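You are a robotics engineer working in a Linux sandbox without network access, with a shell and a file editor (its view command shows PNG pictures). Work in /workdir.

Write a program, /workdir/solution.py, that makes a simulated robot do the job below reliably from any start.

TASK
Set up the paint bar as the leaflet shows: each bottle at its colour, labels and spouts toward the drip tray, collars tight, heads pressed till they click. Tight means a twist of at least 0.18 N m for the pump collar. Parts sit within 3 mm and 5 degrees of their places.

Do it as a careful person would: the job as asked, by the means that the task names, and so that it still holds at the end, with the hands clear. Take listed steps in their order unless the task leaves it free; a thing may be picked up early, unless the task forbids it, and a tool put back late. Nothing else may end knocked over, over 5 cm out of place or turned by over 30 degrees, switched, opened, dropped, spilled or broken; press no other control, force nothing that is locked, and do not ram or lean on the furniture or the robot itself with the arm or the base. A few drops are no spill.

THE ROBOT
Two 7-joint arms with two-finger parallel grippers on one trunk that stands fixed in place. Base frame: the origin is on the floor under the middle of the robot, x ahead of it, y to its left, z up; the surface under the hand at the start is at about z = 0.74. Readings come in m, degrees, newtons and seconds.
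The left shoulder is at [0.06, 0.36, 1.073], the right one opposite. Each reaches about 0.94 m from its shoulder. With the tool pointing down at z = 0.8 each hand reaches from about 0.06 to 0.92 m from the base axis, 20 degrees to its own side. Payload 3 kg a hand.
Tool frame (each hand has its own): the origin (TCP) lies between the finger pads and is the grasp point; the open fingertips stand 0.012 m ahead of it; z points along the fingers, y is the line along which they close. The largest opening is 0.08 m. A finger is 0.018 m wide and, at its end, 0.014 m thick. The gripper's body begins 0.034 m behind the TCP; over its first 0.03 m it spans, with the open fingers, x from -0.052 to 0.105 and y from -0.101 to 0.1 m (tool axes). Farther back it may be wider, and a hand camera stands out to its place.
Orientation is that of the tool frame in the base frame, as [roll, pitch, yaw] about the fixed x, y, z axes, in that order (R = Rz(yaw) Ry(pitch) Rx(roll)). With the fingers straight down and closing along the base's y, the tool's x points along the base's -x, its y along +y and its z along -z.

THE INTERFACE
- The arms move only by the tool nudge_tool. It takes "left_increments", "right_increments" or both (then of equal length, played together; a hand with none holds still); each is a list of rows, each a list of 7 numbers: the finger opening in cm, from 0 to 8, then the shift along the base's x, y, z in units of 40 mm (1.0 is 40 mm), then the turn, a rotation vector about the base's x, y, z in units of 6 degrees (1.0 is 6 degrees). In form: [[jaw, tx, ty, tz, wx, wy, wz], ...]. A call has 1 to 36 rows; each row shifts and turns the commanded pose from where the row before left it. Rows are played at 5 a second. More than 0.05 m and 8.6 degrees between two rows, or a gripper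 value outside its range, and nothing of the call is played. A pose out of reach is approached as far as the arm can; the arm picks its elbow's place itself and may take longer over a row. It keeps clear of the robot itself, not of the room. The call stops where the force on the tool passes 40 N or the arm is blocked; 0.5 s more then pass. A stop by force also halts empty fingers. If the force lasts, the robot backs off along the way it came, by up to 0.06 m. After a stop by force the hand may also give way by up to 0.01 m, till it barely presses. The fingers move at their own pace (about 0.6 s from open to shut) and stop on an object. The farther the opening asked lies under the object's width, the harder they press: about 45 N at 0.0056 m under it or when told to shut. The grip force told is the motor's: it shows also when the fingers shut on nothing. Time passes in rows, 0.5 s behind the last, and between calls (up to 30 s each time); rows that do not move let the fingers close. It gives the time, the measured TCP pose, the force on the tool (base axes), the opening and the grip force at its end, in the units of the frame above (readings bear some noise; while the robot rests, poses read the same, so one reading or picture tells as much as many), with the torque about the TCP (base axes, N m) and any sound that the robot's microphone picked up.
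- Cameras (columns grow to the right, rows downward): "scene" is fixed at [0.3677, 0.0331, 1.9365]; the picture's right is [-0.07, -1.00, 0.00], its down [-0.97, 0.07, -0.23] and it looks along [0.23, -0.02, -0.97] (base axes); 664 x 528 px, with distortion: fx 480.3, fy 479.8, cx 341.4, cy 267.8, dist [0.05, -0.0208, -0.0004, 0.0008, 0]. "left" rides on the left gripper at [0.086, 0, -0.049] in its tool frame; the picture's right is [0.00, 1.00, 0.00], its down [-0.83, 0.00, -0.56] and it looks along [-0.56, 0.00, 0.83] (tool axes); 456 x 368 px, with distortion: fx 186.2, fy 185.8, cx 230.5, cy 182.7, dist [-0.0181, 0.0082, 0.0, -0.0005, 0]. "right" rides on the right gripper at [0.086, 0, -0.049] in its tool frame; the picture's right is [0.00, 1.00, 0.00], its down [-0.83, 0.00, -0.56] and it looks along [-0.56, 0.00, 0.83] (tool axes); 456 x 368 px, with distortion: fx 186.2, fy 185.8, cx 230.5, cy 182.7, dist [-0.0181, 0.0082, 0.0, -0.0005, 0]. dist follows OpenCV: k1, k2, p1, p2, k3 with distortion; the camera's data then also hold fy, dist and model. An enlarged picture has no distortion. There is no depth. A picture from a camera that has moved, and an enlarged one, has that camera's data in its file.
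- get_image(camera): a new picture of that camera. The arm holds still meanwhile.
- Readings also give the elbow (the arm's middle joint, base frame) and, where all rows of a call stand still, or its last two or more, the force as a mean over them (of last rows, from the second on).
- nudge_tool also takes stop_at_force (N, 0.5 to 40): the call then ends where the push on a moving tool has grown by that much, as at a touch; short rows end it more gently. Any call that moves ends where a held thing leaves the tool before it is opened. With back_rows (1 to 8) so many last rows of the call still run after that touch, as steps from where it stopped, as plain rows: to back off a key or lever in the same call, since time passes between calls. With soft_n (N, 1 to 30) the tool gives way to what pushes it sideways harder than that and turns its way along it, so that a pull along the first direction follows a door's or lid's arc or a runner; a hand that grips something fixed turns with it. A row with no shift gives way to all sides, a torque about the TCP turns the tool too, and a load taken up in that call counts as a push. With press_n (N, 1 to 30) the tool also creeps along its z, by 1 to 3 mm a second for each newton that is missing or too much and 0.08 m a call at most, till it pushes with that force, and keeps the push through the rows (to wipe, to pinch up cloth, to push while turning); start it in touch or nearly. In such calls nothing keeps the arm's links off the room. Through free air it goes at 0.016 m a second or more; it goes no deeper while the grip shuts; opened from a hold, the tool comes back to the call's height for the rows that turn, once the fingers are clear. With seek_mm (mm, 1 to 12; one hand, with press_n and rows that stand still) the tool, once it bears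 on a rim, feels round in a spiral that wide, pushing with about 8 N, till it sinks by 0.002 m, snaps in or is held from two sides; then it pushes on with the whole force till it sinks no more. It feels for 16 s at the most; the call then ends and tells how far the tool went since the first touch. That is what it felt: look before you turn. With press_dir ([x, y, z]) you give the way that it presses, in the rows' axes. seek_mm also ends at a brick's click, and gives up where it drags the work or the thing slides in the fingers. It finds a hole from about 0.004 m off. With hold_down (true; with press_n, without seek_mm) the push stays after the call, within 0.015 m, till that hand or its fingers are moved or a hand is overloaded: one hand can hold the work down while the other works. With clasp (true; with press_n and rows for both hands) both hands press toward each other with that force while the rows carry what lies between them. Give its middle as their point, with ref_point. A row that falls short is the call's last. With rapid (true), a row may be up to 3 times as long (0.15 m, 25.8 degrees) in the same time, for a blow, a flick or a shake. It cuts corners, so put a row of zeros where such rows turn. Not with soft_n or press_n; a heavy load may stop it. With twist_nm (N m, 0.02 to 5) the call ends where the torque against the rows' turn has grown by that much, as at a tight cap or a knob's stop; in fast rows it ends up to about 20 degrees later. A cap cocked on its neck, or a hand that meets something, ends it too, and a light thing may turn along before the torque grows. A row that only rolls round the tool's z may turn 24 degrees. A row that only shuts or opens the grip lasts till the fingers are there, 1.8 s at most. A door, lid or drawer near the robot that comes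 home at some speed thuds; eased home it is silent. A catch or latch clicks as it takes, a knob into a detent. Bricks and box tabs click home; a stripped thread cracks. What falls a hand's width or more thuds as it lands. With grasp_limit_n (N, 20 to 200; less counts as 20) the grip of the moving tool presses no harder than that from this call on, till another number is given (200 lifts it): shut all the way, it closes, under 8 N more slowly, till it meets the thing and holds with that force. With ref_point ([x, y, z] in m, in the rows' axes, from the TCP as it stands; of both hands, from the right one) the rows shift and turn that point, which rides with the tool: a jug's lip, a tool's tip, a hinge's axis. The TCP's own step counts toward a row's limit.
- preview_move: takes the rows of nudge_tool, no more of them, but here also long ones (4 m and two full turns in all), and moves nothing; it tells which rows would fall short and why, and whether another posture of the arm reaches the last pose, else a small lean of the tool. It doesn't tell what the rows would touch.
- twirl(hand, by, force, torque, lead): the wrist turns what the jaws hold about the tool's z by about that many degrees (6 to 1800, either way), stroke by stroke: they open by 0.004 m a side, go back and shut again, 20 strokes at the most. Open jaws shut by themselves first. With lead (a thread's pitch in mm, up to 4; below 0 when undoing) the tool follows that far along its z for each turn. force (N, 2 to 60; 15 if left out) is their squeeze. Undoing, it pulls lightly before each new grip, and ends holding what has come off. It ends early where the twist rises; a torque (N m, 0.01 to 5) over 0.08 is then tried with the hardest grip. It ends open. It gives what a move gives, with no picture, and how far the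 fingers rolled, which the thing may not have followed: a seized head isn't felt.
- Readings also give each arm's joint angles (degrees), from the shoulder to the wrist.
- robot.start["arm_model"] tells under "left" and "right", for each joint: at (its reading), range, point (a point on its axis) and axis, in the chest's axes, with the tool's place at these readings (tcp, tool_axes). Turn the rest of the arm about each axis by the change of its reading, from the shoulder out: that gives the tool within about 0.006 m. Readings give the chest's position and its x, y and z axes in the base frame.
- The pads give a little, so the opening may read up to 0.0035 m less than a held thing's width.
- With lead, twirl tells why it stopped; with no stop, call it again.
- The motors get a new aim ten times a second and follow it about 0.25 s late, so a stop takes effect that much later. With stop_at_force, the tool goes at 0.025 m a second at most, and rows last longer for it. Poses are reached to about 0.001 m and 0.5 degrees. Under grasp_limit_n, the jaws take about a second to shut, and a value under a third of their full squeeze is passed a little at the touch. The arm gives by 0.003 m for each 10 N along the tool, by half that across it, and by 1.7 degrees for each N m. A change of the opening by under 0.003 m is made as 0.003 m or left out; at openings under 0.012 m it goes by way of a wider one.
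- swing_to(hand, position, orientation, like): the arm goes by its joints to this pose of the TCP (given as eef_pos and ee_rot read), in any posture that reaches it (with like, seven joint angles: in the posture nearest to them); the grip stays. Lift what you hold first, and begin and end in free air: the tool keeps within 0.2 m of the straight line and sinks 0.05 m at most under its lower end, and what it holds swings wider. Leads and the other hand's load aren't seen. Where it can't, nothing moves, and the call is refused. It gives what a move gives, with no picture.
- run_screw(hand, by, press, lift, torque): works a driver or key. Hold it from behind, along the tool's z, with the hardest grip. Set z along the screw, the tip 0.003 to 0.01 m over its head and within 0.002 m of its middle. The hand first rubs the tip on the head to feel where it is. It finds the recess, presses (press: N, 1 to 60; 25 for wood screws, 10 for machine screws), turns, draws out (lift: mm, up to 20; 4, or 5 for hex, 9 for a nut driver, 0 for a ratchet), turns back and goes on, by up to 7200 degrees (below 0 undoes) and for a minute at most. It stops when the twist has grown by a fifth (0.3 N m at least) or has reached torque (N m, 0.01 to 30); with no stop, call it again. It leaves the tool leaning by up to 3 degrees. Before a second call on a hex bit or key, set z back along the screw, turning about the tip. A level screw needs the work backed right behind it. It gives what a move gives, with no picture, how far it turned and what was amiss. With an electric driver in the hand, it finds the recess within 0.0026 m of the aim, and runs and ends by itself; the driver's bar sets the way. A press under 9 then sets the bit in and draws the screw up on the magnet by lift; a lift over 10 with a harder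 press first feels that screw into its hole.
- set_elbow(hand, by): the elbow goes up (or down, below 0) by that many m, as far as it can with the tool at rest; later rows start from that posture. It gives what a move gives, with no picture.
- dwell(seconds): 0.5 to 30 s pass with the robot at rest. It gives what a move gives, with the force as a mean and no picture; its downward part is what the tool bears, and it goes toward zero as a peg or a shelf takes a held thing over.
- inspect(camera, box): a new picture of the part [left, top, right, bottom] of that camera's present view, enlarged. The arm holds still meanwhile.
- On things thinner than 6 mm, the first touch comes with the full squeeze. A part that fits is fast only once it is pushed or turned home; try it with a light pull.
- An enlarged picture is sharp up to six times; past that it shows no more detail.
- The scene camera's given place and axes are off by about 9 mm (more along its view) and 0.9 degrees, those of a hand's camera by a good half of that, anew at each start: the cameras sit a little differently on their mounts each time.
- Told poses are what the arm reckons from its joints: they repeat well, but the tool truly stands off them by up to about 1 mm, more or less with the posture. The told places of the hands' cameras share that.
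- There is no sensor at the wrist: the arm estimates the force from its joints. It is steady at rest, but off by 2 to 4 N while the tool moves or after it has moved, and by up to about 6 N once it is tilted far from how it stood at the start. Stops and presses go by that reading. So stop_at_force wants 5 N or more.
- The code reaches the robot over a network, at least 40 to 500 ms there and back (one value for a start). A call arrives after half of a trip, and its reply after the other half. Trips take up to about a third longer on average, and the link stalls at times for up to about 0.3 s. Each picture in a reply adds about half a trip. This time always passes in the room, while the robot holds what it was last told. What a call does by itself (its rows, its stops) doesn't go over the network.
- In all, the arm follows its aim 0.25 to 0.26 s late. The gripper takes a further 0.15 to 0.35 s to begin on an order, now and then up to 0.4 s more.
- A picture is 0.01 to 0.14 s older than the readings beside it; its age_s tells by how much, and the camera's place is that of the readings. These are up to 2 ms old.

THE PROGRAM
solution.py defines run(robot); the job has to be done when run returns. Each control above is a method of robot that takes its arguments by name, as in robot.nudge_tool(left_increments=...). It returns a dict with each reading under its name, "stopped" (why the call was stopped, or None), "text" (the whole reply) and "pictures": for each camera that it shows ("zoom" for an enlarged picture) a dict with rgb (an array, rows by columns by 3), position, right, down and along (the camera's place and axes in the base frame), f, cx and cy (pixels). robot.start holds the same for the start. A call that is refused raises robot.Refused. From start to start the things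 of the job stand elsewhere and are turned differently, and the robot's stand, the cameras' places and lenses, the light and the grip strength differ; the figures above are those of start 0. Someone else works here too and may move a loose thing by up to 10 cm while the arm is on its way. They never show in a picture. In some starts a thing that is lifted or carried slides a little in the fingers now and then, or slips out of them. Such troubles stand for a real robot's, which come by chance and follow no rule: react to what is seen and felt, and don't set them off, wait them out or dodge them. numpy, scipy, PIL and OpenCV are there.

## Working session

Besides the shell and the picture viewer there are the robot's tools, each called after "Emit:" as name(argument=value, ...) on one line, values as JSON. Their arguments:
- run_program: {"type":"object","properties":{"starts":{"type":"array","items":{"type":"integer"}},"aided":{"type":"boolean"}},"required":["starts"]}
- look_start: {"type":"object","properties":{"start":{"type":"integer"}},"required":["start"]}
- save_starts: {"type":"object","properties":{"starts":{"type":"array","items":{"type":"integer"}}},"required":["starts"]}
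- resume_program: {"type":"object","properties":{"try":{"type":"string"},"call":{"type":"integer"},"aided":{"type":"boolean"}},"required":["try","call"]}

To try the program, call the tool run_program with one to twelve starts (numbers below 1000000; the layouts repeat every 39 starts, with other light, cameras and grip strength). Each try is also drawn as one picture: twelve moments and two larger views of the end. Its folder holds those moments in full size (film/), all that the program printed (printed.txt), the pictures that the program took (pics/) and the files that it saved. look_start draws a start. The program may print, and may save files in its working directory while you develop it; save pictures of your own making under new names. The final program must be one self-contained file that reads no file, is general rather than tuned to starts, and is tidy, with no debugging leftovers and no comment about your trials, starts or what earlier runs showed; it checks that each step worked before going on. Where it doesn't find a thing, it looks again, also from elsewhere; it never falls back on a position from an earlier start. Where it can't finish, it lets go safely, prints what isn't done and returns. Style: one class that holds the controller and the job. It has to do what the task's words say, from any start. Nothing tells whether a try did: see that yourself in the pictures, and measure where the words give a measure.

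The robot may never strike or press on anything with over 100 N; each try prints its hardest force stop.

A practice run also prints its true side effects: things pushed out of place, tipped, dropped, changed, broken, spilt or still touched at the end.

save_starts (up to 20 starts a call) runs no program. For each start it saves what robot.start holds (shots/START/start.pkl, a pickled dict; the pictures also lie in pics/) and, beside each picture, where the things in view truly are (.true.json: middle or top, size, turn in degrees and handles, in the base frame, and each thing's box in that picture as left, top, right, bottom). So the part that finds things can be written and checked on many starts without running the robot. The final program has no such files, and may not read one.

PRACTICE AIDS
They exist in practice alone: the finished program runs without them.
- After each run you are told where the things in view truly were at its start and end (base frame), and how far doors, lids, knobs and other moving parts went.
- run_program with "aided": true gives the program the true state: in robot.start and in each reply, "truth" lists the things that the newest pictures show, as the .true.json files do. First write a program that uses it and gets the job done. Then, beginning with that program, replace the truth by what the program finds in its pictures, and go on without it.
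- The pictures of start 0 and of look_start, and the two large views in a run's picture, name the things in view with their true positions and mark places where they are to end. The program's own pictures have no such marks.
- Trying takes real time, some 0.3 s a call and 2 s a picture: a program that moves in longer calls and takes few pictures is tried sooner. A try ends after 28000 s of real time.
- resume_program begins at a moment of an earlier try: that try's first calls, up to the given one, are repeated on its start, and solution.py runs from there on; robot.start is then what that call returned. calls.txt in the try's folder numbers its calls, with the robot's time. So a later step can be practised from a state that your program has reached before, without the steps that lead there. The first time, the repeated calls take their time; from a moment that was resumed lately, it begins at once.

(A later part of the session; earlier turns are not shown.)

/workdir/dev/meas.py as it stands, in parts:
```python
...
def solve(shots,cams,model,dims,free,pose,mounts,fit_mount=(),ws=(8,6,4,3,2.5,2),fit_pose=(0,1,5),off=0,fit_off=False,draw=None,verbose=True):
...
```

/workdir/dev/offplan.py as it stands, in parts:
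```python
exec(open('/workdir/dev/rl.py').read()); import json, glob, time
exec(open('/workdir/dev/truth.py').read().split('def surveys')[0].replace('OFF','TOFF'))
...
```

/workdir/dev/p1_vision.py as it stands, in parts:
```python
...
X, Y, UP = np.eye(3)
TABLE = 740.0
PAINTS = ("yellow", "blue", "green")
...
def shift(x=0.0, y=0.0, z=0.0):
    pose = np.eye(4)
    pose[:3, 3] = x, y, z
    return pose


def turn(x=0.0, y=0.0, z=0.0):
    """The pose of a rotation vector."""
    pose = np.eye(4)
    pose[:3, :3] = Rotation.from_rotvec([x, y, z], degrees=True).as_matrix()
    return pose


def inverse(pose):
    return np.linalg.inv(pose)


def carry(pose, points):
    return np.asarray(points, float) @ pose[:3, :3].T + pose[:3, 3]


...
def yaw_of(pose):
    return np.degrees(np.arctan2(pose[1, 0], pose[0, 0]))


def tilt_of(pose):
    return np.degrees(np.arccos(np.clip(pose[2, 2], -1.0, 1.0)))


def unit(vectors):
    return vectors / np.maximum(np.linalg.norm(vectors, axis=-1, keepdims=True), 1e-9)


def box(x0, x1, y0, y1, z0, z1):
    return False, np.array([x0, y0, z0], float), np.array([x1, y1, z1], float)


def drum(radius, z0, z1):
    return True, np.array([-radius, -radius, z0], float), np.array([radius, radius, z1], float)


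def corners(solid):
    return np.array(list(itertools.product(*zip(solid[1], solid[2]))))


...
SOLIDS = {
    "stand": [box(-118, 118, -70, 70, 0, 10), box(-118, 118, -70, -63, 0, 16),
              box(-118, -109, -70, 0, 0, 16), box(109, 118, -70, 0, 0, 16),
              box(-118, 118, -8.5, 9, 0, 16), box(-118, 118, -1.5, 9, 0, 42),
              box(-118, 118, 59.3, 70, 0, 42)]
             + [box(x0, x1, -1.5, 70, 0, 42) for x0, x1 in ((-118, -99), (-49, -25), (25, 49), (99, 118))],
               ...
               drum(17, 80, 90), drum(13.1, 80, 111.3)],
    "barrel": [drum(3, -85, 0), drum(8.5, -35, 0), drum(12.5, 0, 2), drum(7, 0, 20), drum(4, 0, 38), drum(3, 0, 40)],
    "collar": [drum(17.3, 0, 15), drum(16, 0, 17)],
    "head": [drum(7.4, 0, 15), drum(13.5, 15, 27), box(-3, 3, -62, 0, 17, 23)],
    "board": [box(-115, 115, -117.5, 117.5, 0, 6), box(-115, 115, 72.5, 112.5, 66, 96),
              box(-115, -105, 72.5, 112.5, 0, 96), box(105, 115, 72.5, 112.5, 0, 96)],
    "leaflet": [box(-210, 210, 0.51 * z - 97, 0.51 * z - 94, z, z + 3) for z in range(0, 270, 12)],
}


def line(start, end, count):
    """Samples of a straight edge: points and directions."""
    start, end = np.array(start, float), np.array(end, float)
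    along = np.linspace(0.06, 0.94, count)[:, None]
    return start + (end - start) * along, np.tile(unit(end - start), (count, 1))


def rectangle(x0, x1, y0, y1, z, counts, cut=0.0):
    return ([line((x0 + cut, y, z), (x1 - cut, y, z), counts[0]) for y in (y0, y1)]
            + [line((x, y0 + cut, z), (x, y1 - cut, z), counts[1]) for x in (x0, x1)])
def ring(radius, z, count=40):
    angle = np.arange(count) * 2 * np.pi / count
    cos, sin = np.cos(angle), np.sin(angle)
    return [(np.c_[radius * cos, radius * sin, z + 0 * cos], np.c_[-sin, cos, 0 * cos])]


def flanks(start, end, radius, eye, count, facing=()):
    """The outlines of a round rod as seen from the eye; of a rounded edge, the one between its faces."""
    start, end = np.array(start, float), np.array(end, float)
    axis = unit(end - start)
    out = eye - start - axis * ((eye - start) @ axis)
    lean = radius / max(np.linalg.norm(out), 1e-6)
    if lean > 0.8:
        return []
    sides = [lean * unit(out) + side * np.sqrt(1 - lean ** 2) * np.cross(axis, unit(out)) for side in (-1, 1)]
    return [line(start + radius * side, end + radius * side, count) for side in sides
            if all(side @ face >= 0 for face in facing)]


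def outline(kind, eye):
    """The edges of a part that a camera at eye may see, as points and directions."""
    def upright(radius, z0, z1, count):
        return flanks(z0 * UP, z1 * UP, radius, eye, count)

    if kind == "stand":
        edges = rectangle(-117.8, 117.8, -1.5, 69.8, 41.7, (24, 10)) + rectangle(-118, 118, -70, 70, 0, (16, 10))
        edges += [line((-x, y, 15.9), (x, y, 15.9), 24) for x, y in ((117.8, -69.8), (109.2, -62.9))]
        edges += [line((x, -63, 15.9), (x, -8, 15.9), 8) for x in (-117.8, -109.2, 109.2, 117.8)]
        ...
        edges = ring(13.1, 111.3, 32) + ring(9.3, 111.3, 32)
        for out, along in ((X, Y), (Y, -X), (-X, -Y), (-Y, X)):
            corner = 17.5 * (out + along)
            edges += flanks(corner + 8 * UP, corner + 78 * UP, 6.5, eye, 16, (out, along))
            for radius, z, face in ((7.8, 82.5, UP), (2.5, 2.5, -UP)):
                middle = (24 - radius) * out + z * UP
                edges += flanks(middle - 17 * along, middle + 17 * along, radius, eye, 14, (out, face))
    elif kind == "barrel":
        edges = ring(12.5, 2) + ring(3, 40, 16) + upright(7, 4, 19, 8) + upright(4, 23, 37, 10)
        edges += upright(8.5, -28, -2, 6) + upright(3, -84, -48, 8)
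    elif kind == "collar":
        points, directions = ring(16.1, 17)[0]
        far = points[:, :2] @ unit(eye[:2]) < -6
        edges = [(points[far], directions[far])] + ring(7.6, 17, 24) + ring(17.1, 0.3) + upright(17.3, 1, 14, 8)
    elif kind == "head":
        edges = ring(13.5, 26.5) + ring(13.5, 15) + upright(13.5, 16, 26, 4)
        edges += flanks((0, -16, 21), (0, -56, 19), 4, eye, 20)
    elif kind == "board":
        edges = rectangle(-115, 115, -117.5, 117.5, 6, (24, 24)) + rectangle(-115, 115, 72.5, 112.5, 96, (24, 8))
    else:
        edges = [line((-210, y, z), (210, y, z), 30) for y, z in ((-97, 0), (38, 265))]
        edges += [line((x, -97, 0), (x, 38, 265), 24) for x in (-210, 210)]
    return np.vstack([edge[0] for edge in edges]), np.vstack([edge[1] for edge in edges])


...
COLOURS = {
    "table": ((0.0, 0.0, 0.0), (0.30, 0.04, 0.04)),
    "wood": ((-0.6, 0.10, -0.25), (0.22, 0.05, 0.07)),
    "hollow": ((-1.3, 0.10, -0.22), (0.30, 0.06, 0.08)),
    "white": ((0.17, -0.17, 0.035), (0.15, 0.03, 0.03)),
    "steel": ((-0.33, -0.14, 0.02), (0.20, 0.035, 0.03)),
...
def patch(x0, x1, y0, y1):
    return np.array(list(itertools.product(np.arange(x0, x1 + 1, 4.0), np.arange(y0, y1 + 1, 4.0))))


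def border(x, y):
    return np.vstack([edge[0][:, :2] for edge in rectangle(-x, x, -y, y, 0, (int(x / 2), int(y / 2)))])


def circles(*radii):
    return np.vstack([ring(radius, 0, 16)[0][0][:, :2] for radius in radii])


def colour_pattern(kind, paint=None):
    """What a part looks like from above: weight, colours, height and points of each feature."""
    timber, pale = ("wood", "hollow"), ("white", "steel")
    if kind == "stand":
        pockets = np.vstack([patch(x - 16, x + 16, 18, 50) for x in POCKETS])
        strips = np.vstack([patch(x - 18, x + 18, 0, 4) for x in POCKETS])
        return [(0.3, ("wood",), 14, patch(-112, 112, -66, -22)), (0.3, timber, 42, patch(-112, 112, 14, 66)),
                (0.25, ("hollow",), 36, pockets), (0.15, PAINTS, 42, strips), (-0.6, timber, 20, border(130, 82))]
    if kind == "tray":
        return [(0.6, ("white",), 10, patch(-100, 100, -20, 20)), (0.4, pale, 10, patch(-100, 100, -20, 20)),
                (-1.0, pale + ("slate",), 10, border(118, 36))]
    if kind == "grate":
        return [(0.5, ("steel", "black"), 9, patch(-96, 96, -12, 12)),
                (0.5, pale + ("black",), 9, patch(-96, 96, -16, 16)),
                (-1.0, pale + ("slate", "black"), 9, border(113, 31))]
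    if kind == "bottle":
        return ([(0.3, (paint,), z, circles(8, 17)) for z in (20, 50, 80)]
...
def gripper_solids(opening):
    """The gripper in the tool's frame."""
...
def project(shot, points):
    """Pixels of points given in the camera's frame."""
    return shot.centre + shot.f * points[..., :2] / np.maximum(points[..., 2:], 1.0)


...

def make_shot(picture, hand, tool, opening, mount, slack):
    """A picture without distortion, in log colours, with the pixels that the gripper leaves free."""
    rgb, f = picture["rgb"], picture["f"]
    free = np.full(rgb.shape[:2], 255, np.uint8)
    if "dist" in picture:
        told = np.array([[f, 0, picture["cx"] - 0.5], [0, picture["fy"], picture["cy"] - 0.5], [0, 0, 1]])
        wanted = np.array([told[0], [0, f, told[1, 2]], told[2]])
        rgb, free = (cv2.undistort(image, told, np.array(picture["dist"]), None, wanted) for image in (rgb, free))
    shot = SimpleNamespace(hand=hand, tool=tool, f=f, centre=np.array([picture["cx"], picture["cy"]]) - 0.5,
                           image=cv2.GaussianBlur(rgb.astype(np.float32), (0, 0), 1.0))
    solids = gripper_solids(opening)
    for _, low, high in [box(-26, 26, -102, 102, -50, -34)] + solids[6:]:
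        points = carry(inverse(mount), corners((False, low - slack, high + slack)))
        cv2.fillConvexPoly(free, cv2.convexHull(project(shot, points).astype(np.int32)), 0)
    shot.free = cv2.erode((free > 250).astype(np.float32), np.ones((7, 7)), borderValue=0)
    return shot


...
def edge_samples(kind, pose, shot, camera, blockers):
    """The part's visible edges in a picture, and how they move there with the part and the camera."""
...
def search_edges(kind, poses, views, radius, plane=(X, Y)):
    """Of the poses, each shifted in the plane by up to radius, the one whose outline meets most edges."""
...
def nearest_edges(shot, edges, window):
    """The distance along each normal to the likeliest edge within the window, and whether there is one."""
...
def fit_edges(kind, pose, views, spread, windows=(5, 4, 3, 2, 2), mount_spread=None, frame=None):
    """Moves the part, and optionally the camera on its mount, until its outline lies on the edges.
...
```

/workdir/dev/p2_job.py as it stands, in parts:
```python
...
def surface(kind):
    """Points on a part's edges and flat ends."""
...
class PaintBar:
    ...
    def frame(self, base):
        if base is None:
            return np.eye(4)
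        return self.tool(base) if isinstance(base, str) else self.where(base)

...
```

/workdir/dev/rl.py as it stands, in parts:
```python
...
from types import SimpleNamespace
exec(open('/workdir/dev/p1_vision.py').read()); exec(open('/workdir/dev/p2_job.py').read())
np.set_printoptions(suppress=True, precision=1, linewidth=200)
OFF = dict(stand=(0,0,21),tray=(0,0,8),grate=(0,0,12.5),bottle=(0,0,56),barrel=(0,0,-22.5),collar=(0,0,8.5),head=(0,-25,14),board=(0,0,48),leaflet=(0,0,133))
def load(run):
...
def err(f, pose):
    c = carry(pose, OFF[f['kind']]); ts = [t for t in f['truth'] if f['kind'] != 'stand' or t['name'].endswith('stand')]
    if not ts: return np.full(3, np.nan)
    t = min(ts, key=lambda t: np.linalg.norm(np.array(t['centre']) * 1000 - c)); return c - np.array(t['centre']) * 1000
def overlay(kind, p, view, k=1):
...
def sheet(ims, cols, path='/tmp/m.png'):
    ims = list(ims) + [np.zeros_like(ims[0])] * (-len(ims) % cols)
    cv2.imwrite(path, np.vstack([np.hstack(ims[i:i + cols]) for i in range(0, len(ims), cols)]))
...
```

View /tmp/m.png

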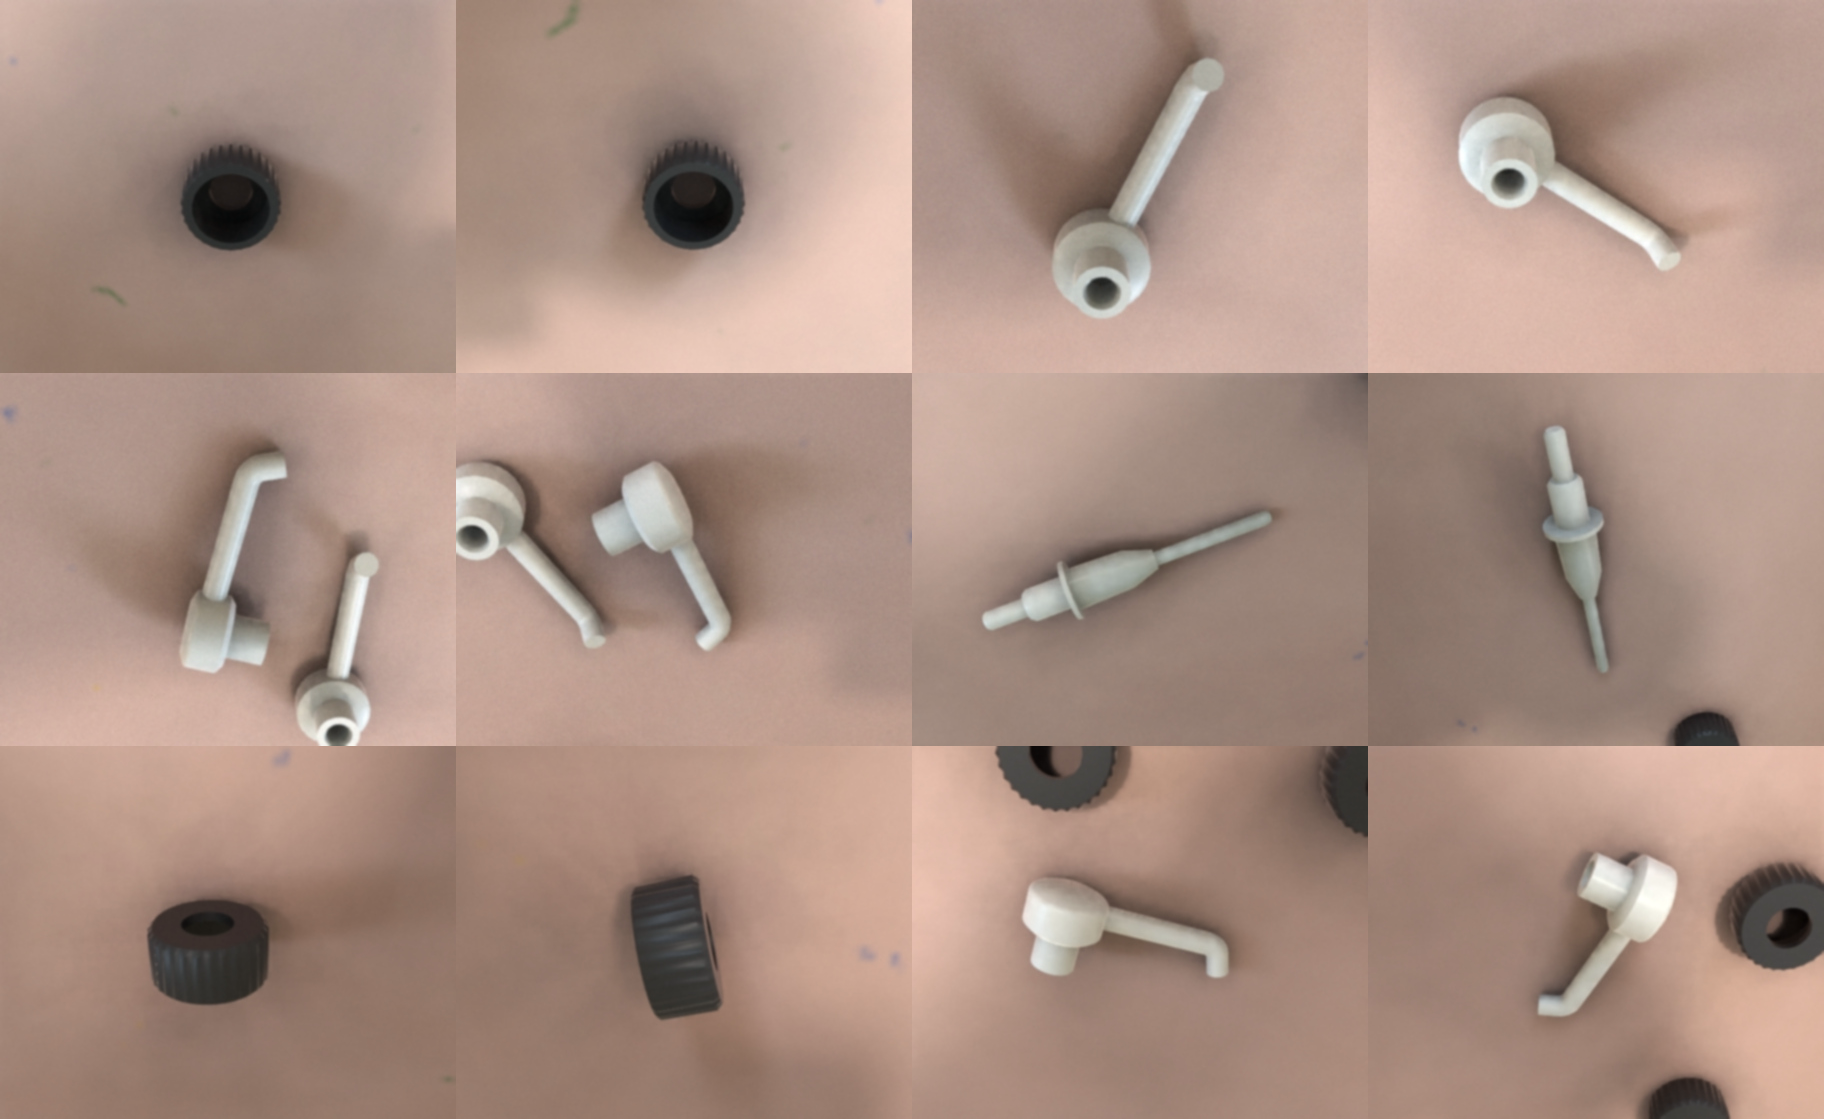

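```bash
cd /workdir
python3 - <<'E'
s=open('/workdir/dev/p1_vision.py').read()
old=s[s.index('def flanks('):s.index('def outline(')]
new='''def rim(radius, z, face, eye, count=40):
    """The part of a drum's upper (face 1) or lower (face -1) edge that lies on its outline."""
    points, directions = ring(radius, z, count)[0]
    sight = unit(eye - points)
    shown = np.sign(sight[:, 2] * face) * (sight * points)[:, :2].sum(1) / radius < -0.15
    return [(points[shown], directions[shown])]


def flanks(start, end, radius, eye, count, facing=()):
    """The outlines of a rod or cone as seen from the eye; of a rounded edge, the one between its faces."""
    start, end, (first, last) = np.array(start, float), np.array(end, float), np.broadcast_to(radius, 2)
    axis = unit(end - start)
    out = eye - start - axis * ((eye - start) @ axis)
    lean = (first + (last - first) * ((eye - start) @ axis) / ((end - start) @ axis)) / max(np.linalg.norm(out), 1e-6)
    if abs(lean) > 0.8:
        return []
    sides = [lean * unit(out) + side * np.sqrt(1 - lean ** 2) * np.cross(axis, unit(out)) for side in (-1, 1)]
    return [line(start + first * side, end + last * side, count) for side in sides
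            if all(side @ face >= 0 for face in facing)]


'''
s=s.replace(old,new)
open('/workdir/dev/p1_vision.py','w').write(s)
E
cat > dev/shape.py <<'E'
exec(open('/workdir/dev/rl.py').read()); import glob
P=dict(head=dict(rt=12.5,zt=26.5,rc=13.3,rb=13.0,zb=14.5,rh=7.4,rs=4.3,z0=21.,z1=19.,r0=3.8,r1=3.8,ny=-59.5,nz=8.,nr=3.8,ky=-57.5),
       barrel=dict(rf=12.5,rb=8.5,zc=-24.,rc=4.5,rt=3.,rs=7.,rm=4.,rp=3.,zs=20.),
       collar=dict(rt=16.1,rb=17.1,ro=17.3,ri=13.6,rh=7.6))
_out=outline
def outline(kind,eye):
    if kind not in P: return _out(kind,eye)
    p=SimpleNamespace(**P[kind])
    def up(r,a,b,n): return flanks(a*UP,b*UP,r,eye,n)
    if kind=='head':
        e=rim(p.rt,p.zt,1,eye)+rim(p.rb,p.zb,-1,eye)+up(p.rc,16,24,4)+up(p.rh,0,11,5)+rim(p.rh,0,-1,eye,24)+ring(p.rs,0,16)
        e+=flanks((0,-16,p.z0),(0,-52,p.z1),(p.r0,p.r1),eye,16)+flanks((0,p.ky,14),(0,p.ny,8),p.nr,eye,3)
        e+=[(a+(0,p.ny,0),b) for a,b in rim(p.nr,p.nz,-1,eye-(0,p.ny,0),12)]
    elif kind=='barrel':
        e=ring(p.rf,2)+ring(p.rp,40,16)+up(p.rs,4,19,8)+up(p.rm,23,37,10)+up(p.rb,-22,-2,8)+up((p.rc,p.rb),-38,p.zc,5)+up(p.rt,-84,-42,12)
    else:
        e=rim(p.rt,17,1,eye)+rim(p.rb,0.3,-1,eye)+ring(p.rh,17,24)+ring(p.ri,0,32)+up(p.ro,1,14,8)
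    return np.vstack([x[0] for x in e]),np.vstack([x[1] for x in e])
SOLIDS['head'][:]=[drum(7.2,0,15),drum(12.4,14.5,26.5),box(-2.5,2.5,-58,0,17.5,22)]
SOLIDS['barrel'][:]=[drum(3,-85,0),drum(8.5,-24,0),drum(12.5,0,2),drum(7,0,20),drum(4,0,38),drum(3,0,40)]
RESTS=dict(collar=[turn(x=a) for a in(0,90,180)],barrel=[turn(x=83)],head=[turn(x=8),turn(x=173)]+[turn(x=10)@turn(y=a) for a in(-90,90)],bottle=[turn(),turn(x=90)],tray=[turn(x=a) for a in(0,90,180)],grate=[turn(x=a) for a in(0,119,180)])
def drop_sets(kind):
    for run in('022_start43','022_start46'):
        F,shot,shots=load(run); drops,sv=pickle.load(open(f'/workdir/runs/{run}/drops.pkl','rb'))
        for d in drops:
            if d['kind']!=kind: continue
            V=[(shot(c),shot(c).camera,[]) for c in d['calls']]; at=np.array(d['truth']['centre'])*1000; res=[]
            for R in RESTS[kind]:
                poses=[]
                for yaw in range(0,360,5):
                    T=turn(z=yaw)@R; c=carry(T,OFF[kind]); poses.append(shift(at[0]-c[0],at[1]-c[1],TABLE-carry(T,surface(kind))[:,2].min())@T)
                    if kind=='collar' and abs(R[2,2])>.9: break
                res.append(fit_edges(kind,search_edges(kind,poses,V,12),V,(5,5,3,8,8,8),(8,6,5,4,3,2,2)))
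            b=max(res,key=lambda r:r.share); print(kind,d['truth']['tilt'],[round(r.share,2) for r in res],round(tilt_of(b.pose)),carry(b.pose,OFF[kind])-at)
            yield dict(V=V,pose=b.pose,spread=(9,9,9,9,9,9))
def bundle(kind,sets,iters=(4,3,3,2,2,2)):
    names=list(P[kind]); P0=dict(P[kind])
    for w in iters:
        H=np.eye(len(names))/1.5**2; g=np.array([(P0[n]-P[kind][n]) for n in names])/1.5**2
        for s in sets:
            s['pose']=fit_edges(kind,s['pose'],s['V'],s['spread'],(w,)).pose; A=[];B=[];r=[]
            for shot,cam,bl in s['V']:
                e=edge_samples(kind,s['pose'],shot,cam,bl)
                if len(e.pixels)<5: continue
                gap,ok=nearest_edges(shot,e,w); eye=carry(inverse(s['pose']),cam[:3,3]); M=inverse(cam)@s['pose']
                px=project(shot,carry(M,outline(kind,eye)[0])); idx=[np.abs(px-u).sum(1).argmin() for u in e.pixels]; cols=[]
                for n in names:
                    P[kind][n]+=.01; q=project(shot,carry(M,outline(kind,eye)[0])); P[kind][n]-=.01
                    cols.append(((q-px)[idx]*e.normals).sum(1)/.01 if q.shape==px.shape else np.zeros(len(idx)))
                wt=np.sqrt(ok/(1+(gap/(.4*w))**2))[:,None]; A.append(np.array(cols).T*wt); B.append(e.by_part*wt); r.append(gap*wt[:,0])
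            if not A: continue
            A,B,r=map(np.concatenate,(A,B,r)); K=np.linalg.inv(B.T@B+np.diag(np.array(s['spread'],float)**-2*3))
            H+=A.T@A-A.T@B@K@B.T@A; g+=A.T@r-A.T@B@K@B.T@r
        for n,v in zip(names,np.linalg.solve(H,g)): P[kind][n]+=v
    print({n:round(float(v),2) for n,v in P[kind].items()})
E
cat > /tmp/t5.py <<'E'
exec(open('/workdir/dev/shape.py').read())
ims=[]
for kind in ('head','barrel','collar'):
    sets=list(drop_sets(kind)); nd=len(sets)
    for run in('019_start9','019_start8','019_start11','018_start2','018_start4'):
        F,shot,shots=load(run)
        for f in F.values():
            if f['kind']==kind and len(f['views'])==2 and f['q']>.6 and kind=='head':
                p=f['result']; z=760 if p[2,3]<800 else 890
                if abs(p[2,3]-z)<2: sets.append(dict(V=f['V'](),pose=shift(*p[:2,3],z)@turn(z=yaw_of(p)),spread=(5,5,.02,.2,.2,5)))
    bundle(kind,sets)
    for s in (sets[:nd:2]+sets[nd::12])[:6 if kind=='head' else 3]: ims.append(overlay(kind,s['pose'],s['V'][0]))
sheet(ims,4)
E
time python3 /tmp/t5.py
```

```text
head 173 [np.float64(0.45), np.float64(0.7), np.float64(0.44), np.float64(0.34)] 171 [-0.1 -1.2 -1. ]
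head 173 [np.float64(0.45), np.float64(0.7), np.float64(0.4), np.float64(0.42)] 171 [-0.5  0.5 -0. ]
head 92 [np.float64(0.38), np.float64(0.45), np.float64(0.4), np.float64(0.61)] 87 [ 0.3 -0.5  0.4]
head 92 [np.float64(0.45), np.float64(0.44), np.float64(0.43), np.float64(0.77)] 93 [ 0.2 -0.   0.6]
head 173 [np.float64(0.34), np.float64(0.75), np.float64(0.41), np.float64(0.41)] 172 [ 0.5 -0.2 -0.3]
head 173 [np.float64(0.46), np.float64(0.72), np.float64(0.36), np.float64(0.46)] 171 [ 0.2  0.  -0.6]
{'rt': 13.1, 'zt': 26.37, 'rc': 13.54, 'rb': 13.35, 'zb': 14.58, 'rh': 7.52, 'rs': 4.68, 'z0': 20.94, 'z1': 19.22, 'r0': 4.03, 'r1': 4.02, 'ny': -59.64, 'nz': 9.05, 'nr': 4.0, 'ky': -57.91}
barrel 83 [np.float64(0.83)] 83 [ 0.2 -0.5  0.5]
barrel 83 [np.float64(0.89)] 84 [-0.3 -0.4  0.7]
barrel 83 [np.float64(0.91)] 84 [-0.2 -0.2  0.6]
barrel 83 [np.float64(0.93)] 83 [-0.1  0.2 -0.2]
barrel 83 [np.float64(0.86)] 84 [ 0.3  0.  -0.3]
barrel 83 [np.float64(0.88)] 83 [-0.5 -0.4 -0.4]
{'rf': 12.39, 'rb': 8.55, 'zc': -22.72, 'rc': 3.22, 'rt': 2.84, 'rs': 7.07, 'rm': 4.02, 'rp': 2.77, 'zs': 20.0}
collar 180 [np.float64(0.58), np.float64(0.32), np.float64(0.84)] 178 [-0.2  0.1  0. ]
collar 0 [np.float64(0.74), np.float64(0.26), np.float64(0.45)] 0 [-0.3 -0.5  0.7]
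collar 0 [np.float64(0.72), np.float64(0.31), np.float64(0.43)] 0 [ 0.5 -0.2  1.2]
collar 0 [np.float64(0.75), np.float64(0.28), np.float64(0.48)] 0 [ 0.1 -0.4  0.2]
collar 0 [np.float64(0.73), np.float64(0.3), np.float64(0.43)] 1 [0.1 0.  0.5]
collar 90 [np.float64(0.32), np.float64(0.69), np.float64(0.41)] 90 [ 0.2  0.3 -1.1]
{'rt': 16.23, 'rb': 16.87, 'ro': 17.18, 'ri': 13.37, 'rh': 7.49}
real	0m32.397s
user	0m31.798s
sys	0m0.432s
```

View /tmp/m.png

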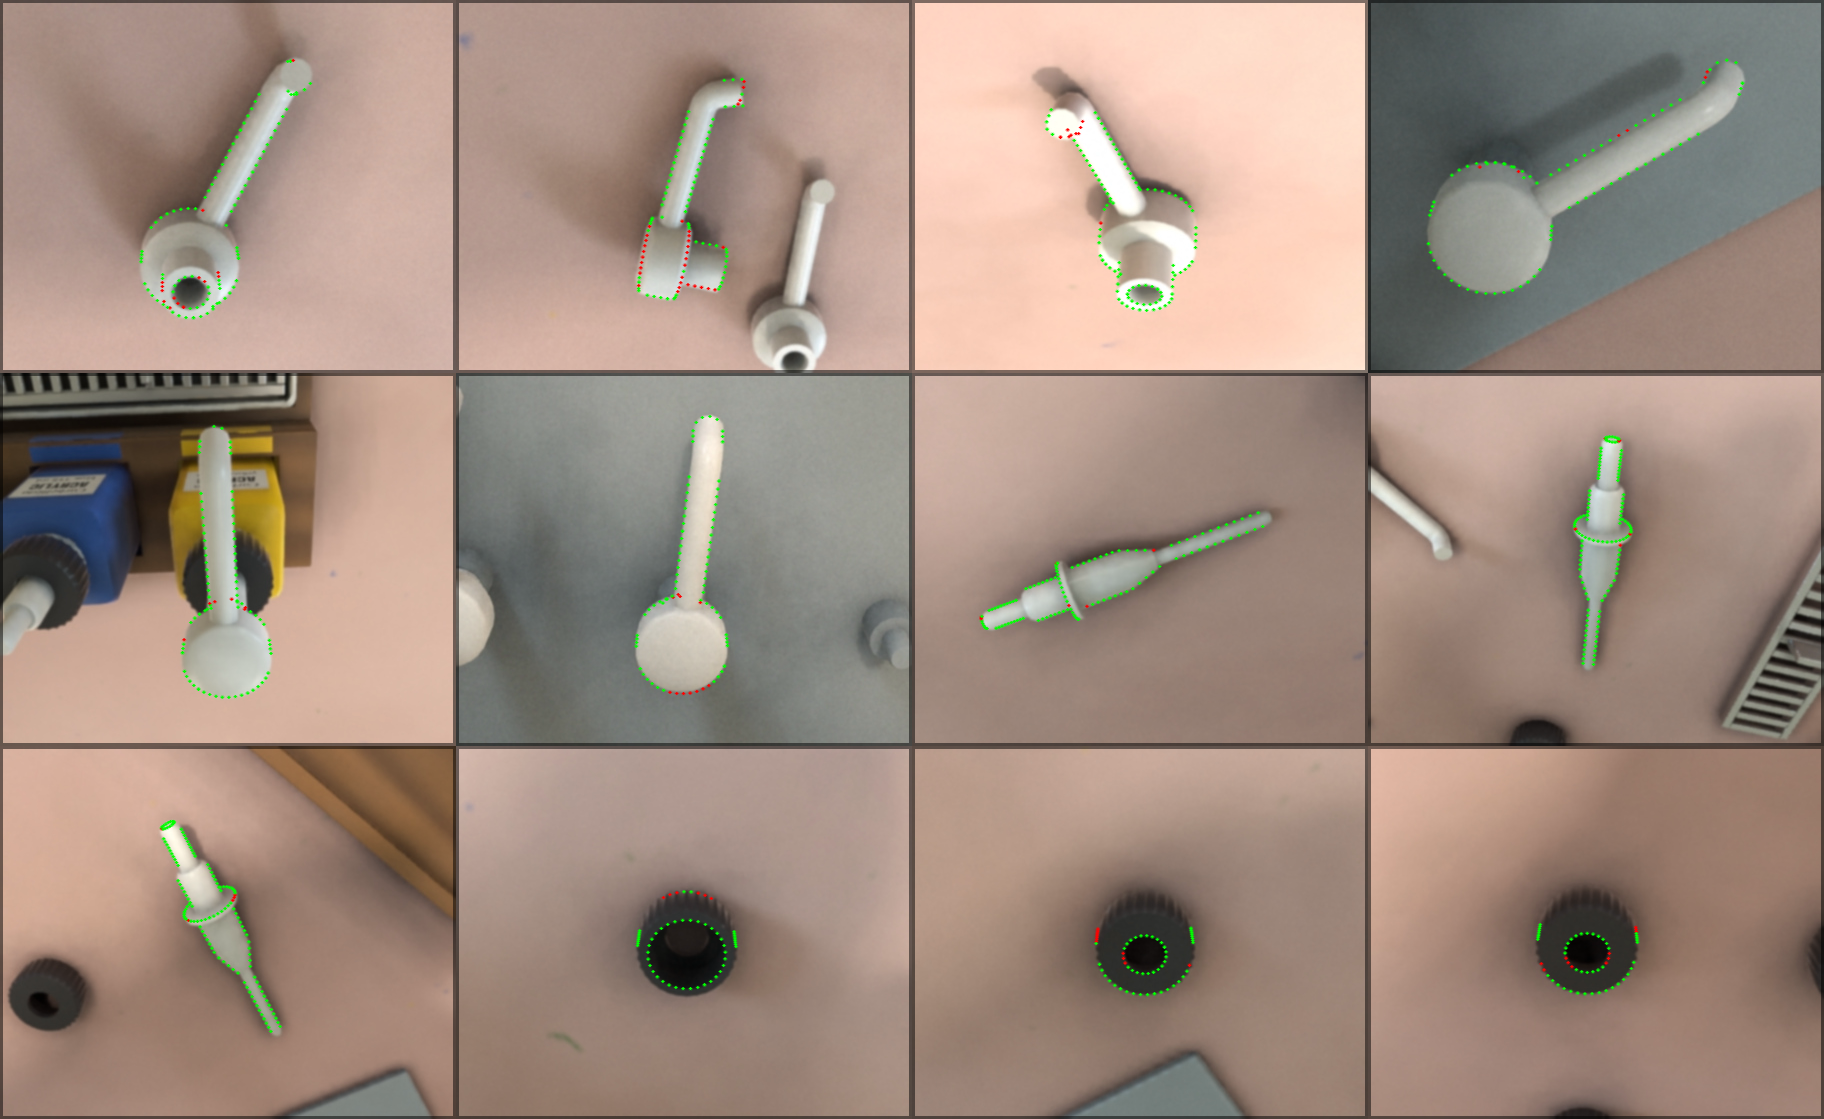

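```bash
cd /workdir; python3 - <<'E'
s=open('/workdir/dev/p1_vision.py').read()
old=s[s.index('def rim('):s.index('def flanks(')]
new='''def rim(radius, z, rounding, eye, count=40):
    """The outline of a drum's rounded upper edge, or with a rounding below 0 of its lower edge."""
    out, directions = ring(1, 0, count)[0]
    centres = (radius - abs(rounding)) * out + (z - rounding) * UP
    normals = unit(np.cross(eye - centres, directions))
    normals *= np.sign(normals[:, 2:] * rounding)
    shown = (normals * out).sum(1) > 0.05
    return [((centres + abs(rounding) * normals)[shown], directions[shown])]


'''
s=s.replace(old,new)
open('/workdir/dev/p1_vision.py','w').write(s)
s=open('/workdir/dev/shape.py').read()
s=s.replace("rt=12.5,zt=26.5,rc=13.3,rb=13.0,zb=14.5,","rt=2.5,zt=27.8,rc=13.5,rb=2.,zb=13.2,")
s=s.replace("e=rim(p.rt,p.zt,1,eye)+rim(p.rb,p.zb,-1,eye)+up(p.rc,16,24,4)+up(p.rh,0,11,5)+rim(p.rh,0,-1,eye,24)","e=rim(p.rc,p.zt,p.rt,eye)+rim(p.rc,p.zb,-p.rb,eye)+up(p.rc,16,24,4)+up(p.rh,0,11,4)+rim(p.rh,0,-.3,eye,24)")
s=s.replace("rim(p.nr,p.nz,-1,eye-(0,p.ny,0),12)","rim(p.nr,p.nz,-.3,eye-(0,p.ny,0),12)")
s=s.replace("collar=dict(rt=16.1,rb=17.1,ro=17.3,ri=13.6,rh=7.6)","collar=dict(rt=2.,zt=17.,rb=.5,ro=17.2,ri=13.4,rh=7.5)")
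s=s.replace("e=rim(p.rt,17,1,eye)+rim(p.rb,0.3,-1,eye)+ring(p.rh,17,24)+ring(p.ri,0,32)+up(p.ro,1,14,8)","e=rim(p.ro,p.zt,p.rt,eye)+rim(p.ro,0,-p.rb,eye)+ring(p.rh,17,24)+ring(p.ri,0,32)+up(p.ro,1,14,6)")
s=s.replace("SOLIDS['head'][:]=[drum(7.2,0,15),drum(12.4,14.5,26.5),box(-2.5,2.5,-58,0,17.5,22)]","SOLIDS['head'][:]=[drum(7.4,0,15),drum(13.4,16,25),drum(11.5,14,27.5),box(-3,3,-58,0,17,22.5)]\nSOLIDS['collar'][:]=[drum(17,0.3,14),drum(15.5,0,17)]")
s=s.replace("round(r.share,2)","round(float(r.share),2)")
open('/workdir/dev/shape.py','w').write(s)
s=open('/tmp/t5.py').read().replace("('head','barrel','collar')","('head','collar')").replace("    for s in (sets","    print([round(float(fit_edges(kind,s['pose'],s['V'],s['spread'],(2,)).share),2) for s in sets])\n    for s in (sets").replace("6 if kind=='head' else 3","6").replace("sets[:nd:2]","sets[:nd:1 if kind=='collar' else 2]")
open('/tmp/t5.py','w').write(s)
E
python3 /tmp/t5.py
```

```text
head 173 [0.38, 0.82, 0.4, 0.37] 172 [ 0.3 -1.4 -0.7]
head 173 [0.45, 0.79, 0.42, 0.4] 172 [-0.1  0.4  0.4]
head 92 [0.44, 0.43, 0.44, 0.73] 92 [ 0.1 -0.8  0.2]
head 92 [0.42, 0.42, 0.44, 0.69] 94 [ 0.4 -0.1  0.2]
head 173 [0.35, 0.79, 0.42, 0.4] 172 [ 0.5 -0.2 -0.2]
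head 173 [0.42, 0.8, 0.31, 0.42] 172 [ 0.2  0.3 -0.7]
{'rt': 3.07, 'zt': 27.74, 'rc': 13.56, 'rb': 2.05, 'zb': 13.6, 'rh': 7.58, 'rs': 4.68, 'z0': 21.04, 'z1': 19.28, 'r0': 4.03, 'r1': 4.03, 'ny': -59.68, 'nz': 9.02, 'nr': 4.01, 'ky': -58.09}
[0.92, 0.9, 0.85, 0.87, 0.93, 0.91, 0.8, 0.92, 0.83, 0.86, 0.94, 0.78, 0.74, 0.92, 0.79, 0.93, 0.71, 0.96, 0.91, 0.77, 0.98, 0.85, 0.96, 0.79, 0.92, 0.86, 0.65, 0.92, 0.58, 0.96, 0.92, 0.94, 0.97, 0.81]
collar 180 [0.6, 0.34, 0.86] 179 [-0.2  0.2  0.4]
collar 0 [0.73, 0.33, 0.41] 0 [-0.3 -0.6  0.5]
collar 0 [0.72, 0.32, 0.4] 1 [ 0.3 -0.3  0.9]
collar 0 [0.71, 0.28, 0.44] 1 [ 0.1 -0.5 -0. ]
collar 0 [0.71, 0.33, 0.44] 1 [0.1 0.  0.1]
collar 90 [0.28, 0.7, 0.37] 90 [ 0.2  0.4 -1.1]
{'rt': 3.63, 'zt': 17.86, 'rb': 1.92, 'ro': 17.12, 'ri': 13.37, 'rh': 7.48}
[0.83, 0.79, 0.78, 0.82, 0.8, 0.68]
```

View /tmp/m.png

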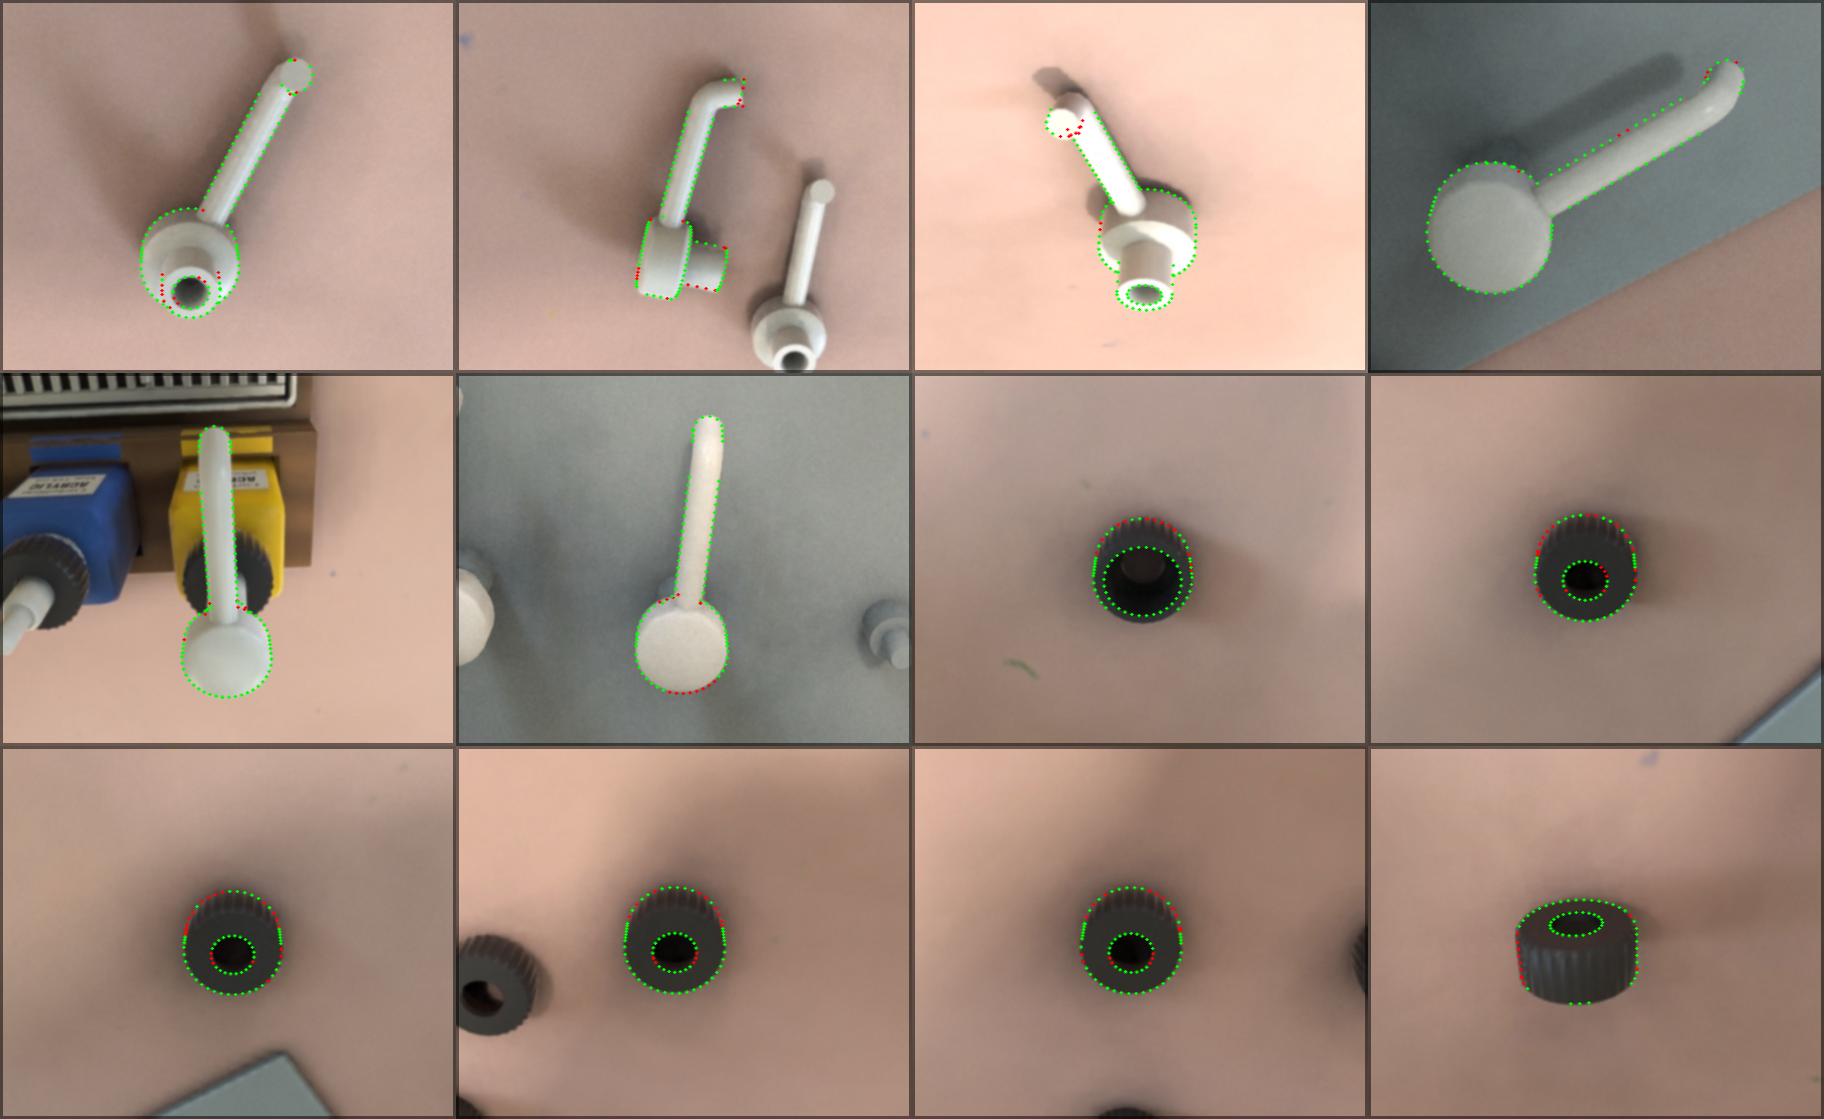

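```bash
cd /workdir; cp dev/p1_vision.py dev/old_p1.py; cp dev/p2_job.py dev/old_p2.py; python3 - <<'E'
p='/workdir/dev/p1_vision.py'; s=open(p).read()
def rep(a,b):
    global s
    assert s.count(a)==1,(s.count(a),a); s=s.replace(a,b)
rep('''    "barrel": [drum(3, -85, 0), drum(8.5, -35, 0), drum(12.5, 0, 2), drum(7, 0, 20), drum(4, 0, 38), drum(3, 0, 40)],
    "collar": [drum(17.3, 0, 15), drum(16, 0, 17)],
    "head": [drum(7.4, 0, 15), drum(13.5, 15, 27), box(-3, 3, -62, 0, 17, 23)],
''','''    "barrel": [drum(2.9, -85, 0), drum(8.5, -23, 0), drum(12.5, 0, 2), drum(7, 0, 20), drum(4, 0, 38), drum(2.8, 0, 40)],
    "collar": [drum(17, 0.8, 14.5), drum(15.8, 0, 17)],
    "head": [drum(7.4, 0, 15), drum(13.4, 16, 25), drum(11.5, 14, 27.5), box(-3, 3, -58, 0, 17, 22.5),
             box(-2.8, 2.8, -62, -57, 9.2, 17)],
''')
rep('''for z in range(0, 270, 12)],
}
''','''for z in range(0, 270, 12)],
}

# The ways in which a part comes to rest when it falls.
RESTS = {
    "tray": [turn(x=angle) for angle in (0, 90, 180)],
    "grate": [turn(x=angle) for angle in (0, 119, 180)],
    "bottle": [turn(), turn(x=90)],
    "barrel": [turn(x=83)],
    "collar": [turn(x=angle) for angle in (0, 15, 90, 180)],
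    "head": [turn(x=8), turn(x=172), turn(x=10) @ turn(y=90), turn(x=10) @ turn(y=-90)],
}
''')
rep('''        edges = ring(12.5, 2) + ring(3, 40, 16) + upright(7, 4, 19, 8) + upright(4, 23, 37, 10)
        edges += upright(8.5, -28, -2, 6) + upright(3, -84, -48, 8)
''','''        edges = ring(12.45, 2) + ring(2.9, 40, 16) + upright(7, 4, 19, 8) + upright(4, 23, 37, 10)
        edges += upright(8.5, -22, -2, 6) + upright((3.3, 8.5), -38, -23, 4) + upright(2.9, -84, -42, 10)
''')
rep('''        points, directions = ring(16.1, 17)[0]
        far = points[:, :2] @ unit(eye[:2]) < -6
        edges = [(points[far], directions[far])] + ring(7.6, 17, 24) + ring(17.1, 0.3) + upright(17.3, 1, 14, 8)
''','''        edges = rim(17.15, 17.5, 2.8, eye) + rim(17.15, 0, -0.8, eye) + upright(17.2, 1, 14, 6)
        edges += ring(7.5, 17, 24) + ring(13.4, 0, 32)
''')
rep('''        edges = ring(13.5, 26.5) + ring(13.5, 15) + upright(13.5, 16, 26, 4)
        edges += flanks((0, -16, 21), (0, -56, 19), 4, eye, 20)
''','''        nozzle = -59.7 * Y
        edges = rim(13.55, 27.75, 3, eye) + rim(13.55, 13.6, -2, eye) + upright(13.55, 16, 24, 4)
        edges += upright(7.55, 0, 11, 4) + rim(7.55, 0, -0.3, eye, 24) + ring(4.7, 0, 16)
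        edges += flanks((0, -16, 21), (0, -52, 19.3), 4, eye, 16) + flanks((0, -58.1, 14), nozzle + 9 * UP, 4, eye, 3)
        edges += [(points + nozzle, directions) for points, directions in rim(4, 9, -0.3, eye - nozzle, 12)]
''')
rep('''        return [(0.3, ("wood",), 14, patch(-112, 112, -66, -22)), (0.3, timber, 42, patch(-112, 112, 14, 66)),
                (0.25, ("hollow",), 36, pockets), (0.15, PAINTS, 42, strips), (-0.6, timber, 20, border(130, 82))]
''','''        walls = np.vstack([patch(x - 4, x + 4, 8, 64) for x in (-108, -37, 37, 108)])
        return [(0.3, ("wood", "black") + pale, 14, patch(-112, 112, -66, -22)), (0.4, ("wood", "hollow"), 42, walls),
                (0.2, ("hollow", "black") + PAINTS, 42, pockets), (0.1, PAINTS, 42, strips),
                (0.8, ("table", "slate"), 20, border(132, 84)), (-0.8, tuple(COLOURS), 20, border(132, 84))]
''')
rep('''    timber, pale = ("wood", "hollow"), ("white", "steel")
''','''    pale = ("white", "steel")
''')
rep('''    if kind == "board":
        heads =''','''    if kind in ("barrel", "head"):
        return [(0.6, ("white",), 14, circles(2, 7)), (0.4, pale, 14, circles(2, 7)), (-0.8, pale, 14, circles(24))]
    if kind == "board":
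        heads =''')
rep('''def make_shot(picture''','''def blot(mask, shot, pose, solids, slack):
    """Clears the mask where it shows the solids; their pose is given in the camera's frame."""
    for _, low, high in solids:
        points = carry(pose, corners((False, low - slack, high + slack)))
        cv2.fillConvexPoly(mask, cv2.convexHull(project(shot, points).astype(np.int32)), 0)


def make_shot(picture''')
rep('''    solids = gripper_solids(opening)
    for _, low, high in [box(-26, 26, -102, 102, -50, -34)] + solids[6:]:
        points = carry(inverse(mount), corners((False, low - slack, high + slack)))
        cv2.fillConvexPoly(free, cv2.convexHull(project(shot, points).astype(np.int32)), 0)
''','''    blot(free, shot, inverse(mount), [box(-26, 26, -102, 102, -50, -34)] + gripper_solids(opening)[6:], slack)
''')
open(p,'w').write(s)
E
cat > /tmp/t6.py <<'E'
exec(open('/workdir/dev/rl.py').read()); import glob
old={}; exec(open('/workdir/dev/old_p1.py').read(),old)
R={}
for d in sorted(glob.glob('/workdir/runs/019_*')):
    F,shot,shots=load(d.split('/')[-1])
    for f in F.values():
        if f['kind'] in('head','collar','barrel') and len(f['views'])==2 and f['q']>.55:
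            a,k=f['args']; r=fit_edges(f['kind'],f['result'],f['V'](),*a,**k); e0,e1=err(f,f['result']),err(f,r.pose)
            if np.abs(e0).max()<4: R.setdefault((f['kind'],f['result'][2,3]>845),[]).append(np.r_[f['q'],r.share,np.hypot(*e0[:2]),np.hypot(*e1[:2]),e0[2],e1[2]])
np.set_printoptions(precision=2)
for k,v in R.items(): v=np.array(v); print(k,len(v),'mean',v.mean(0),'sd',v.std(0),'min share',v[:,:2].min(0))
E
python3 /tmp/t6.py
```

```text
('barrel', np.False_) 36 mean [0.89 0.89 0.65 0.66 0.41 0.4 ] sd [0.09 0.09 0.44 0.46 0.18 0.27] min share [0.57 0.62]
('barrel', np.True_) 122 mean [0.92 0.92 0.65 0.66 0.39 0.39] sd [0.06 0.05 0.38 0.39 0.55 0.57] min share [0.66 0.69]
('collar', np.False_) 36 mean [ 0.82  0.85  0.54  0.56  0.19 -0.  ] sd [0.04 0.05 0.3  0.29 0.43 0.45] min share [0.74 0.76]
('collar', np.True_) 34 mean [0.87 0.89 0.52 0.53 0.25 0.09] sd [0.05 0.04 0.28 0.28 0.42 0.6 ] min share [0.75 0.76]
('head', np.False_) 23 mean [ 0.8   0.93  0.67  0.66 -0.54 -0.71] sd [0.06 0.05 0.39 0.36 0.36 0.37] min share [0.66 0.82]
('head', np.True_) 16 mean [ 0.91  0.95  0.75  0.7  -1.01 -0.56] sd [0.03 0.02 0.51 0.46 0.41 0.36] min share [0.86 0.9 ]
```

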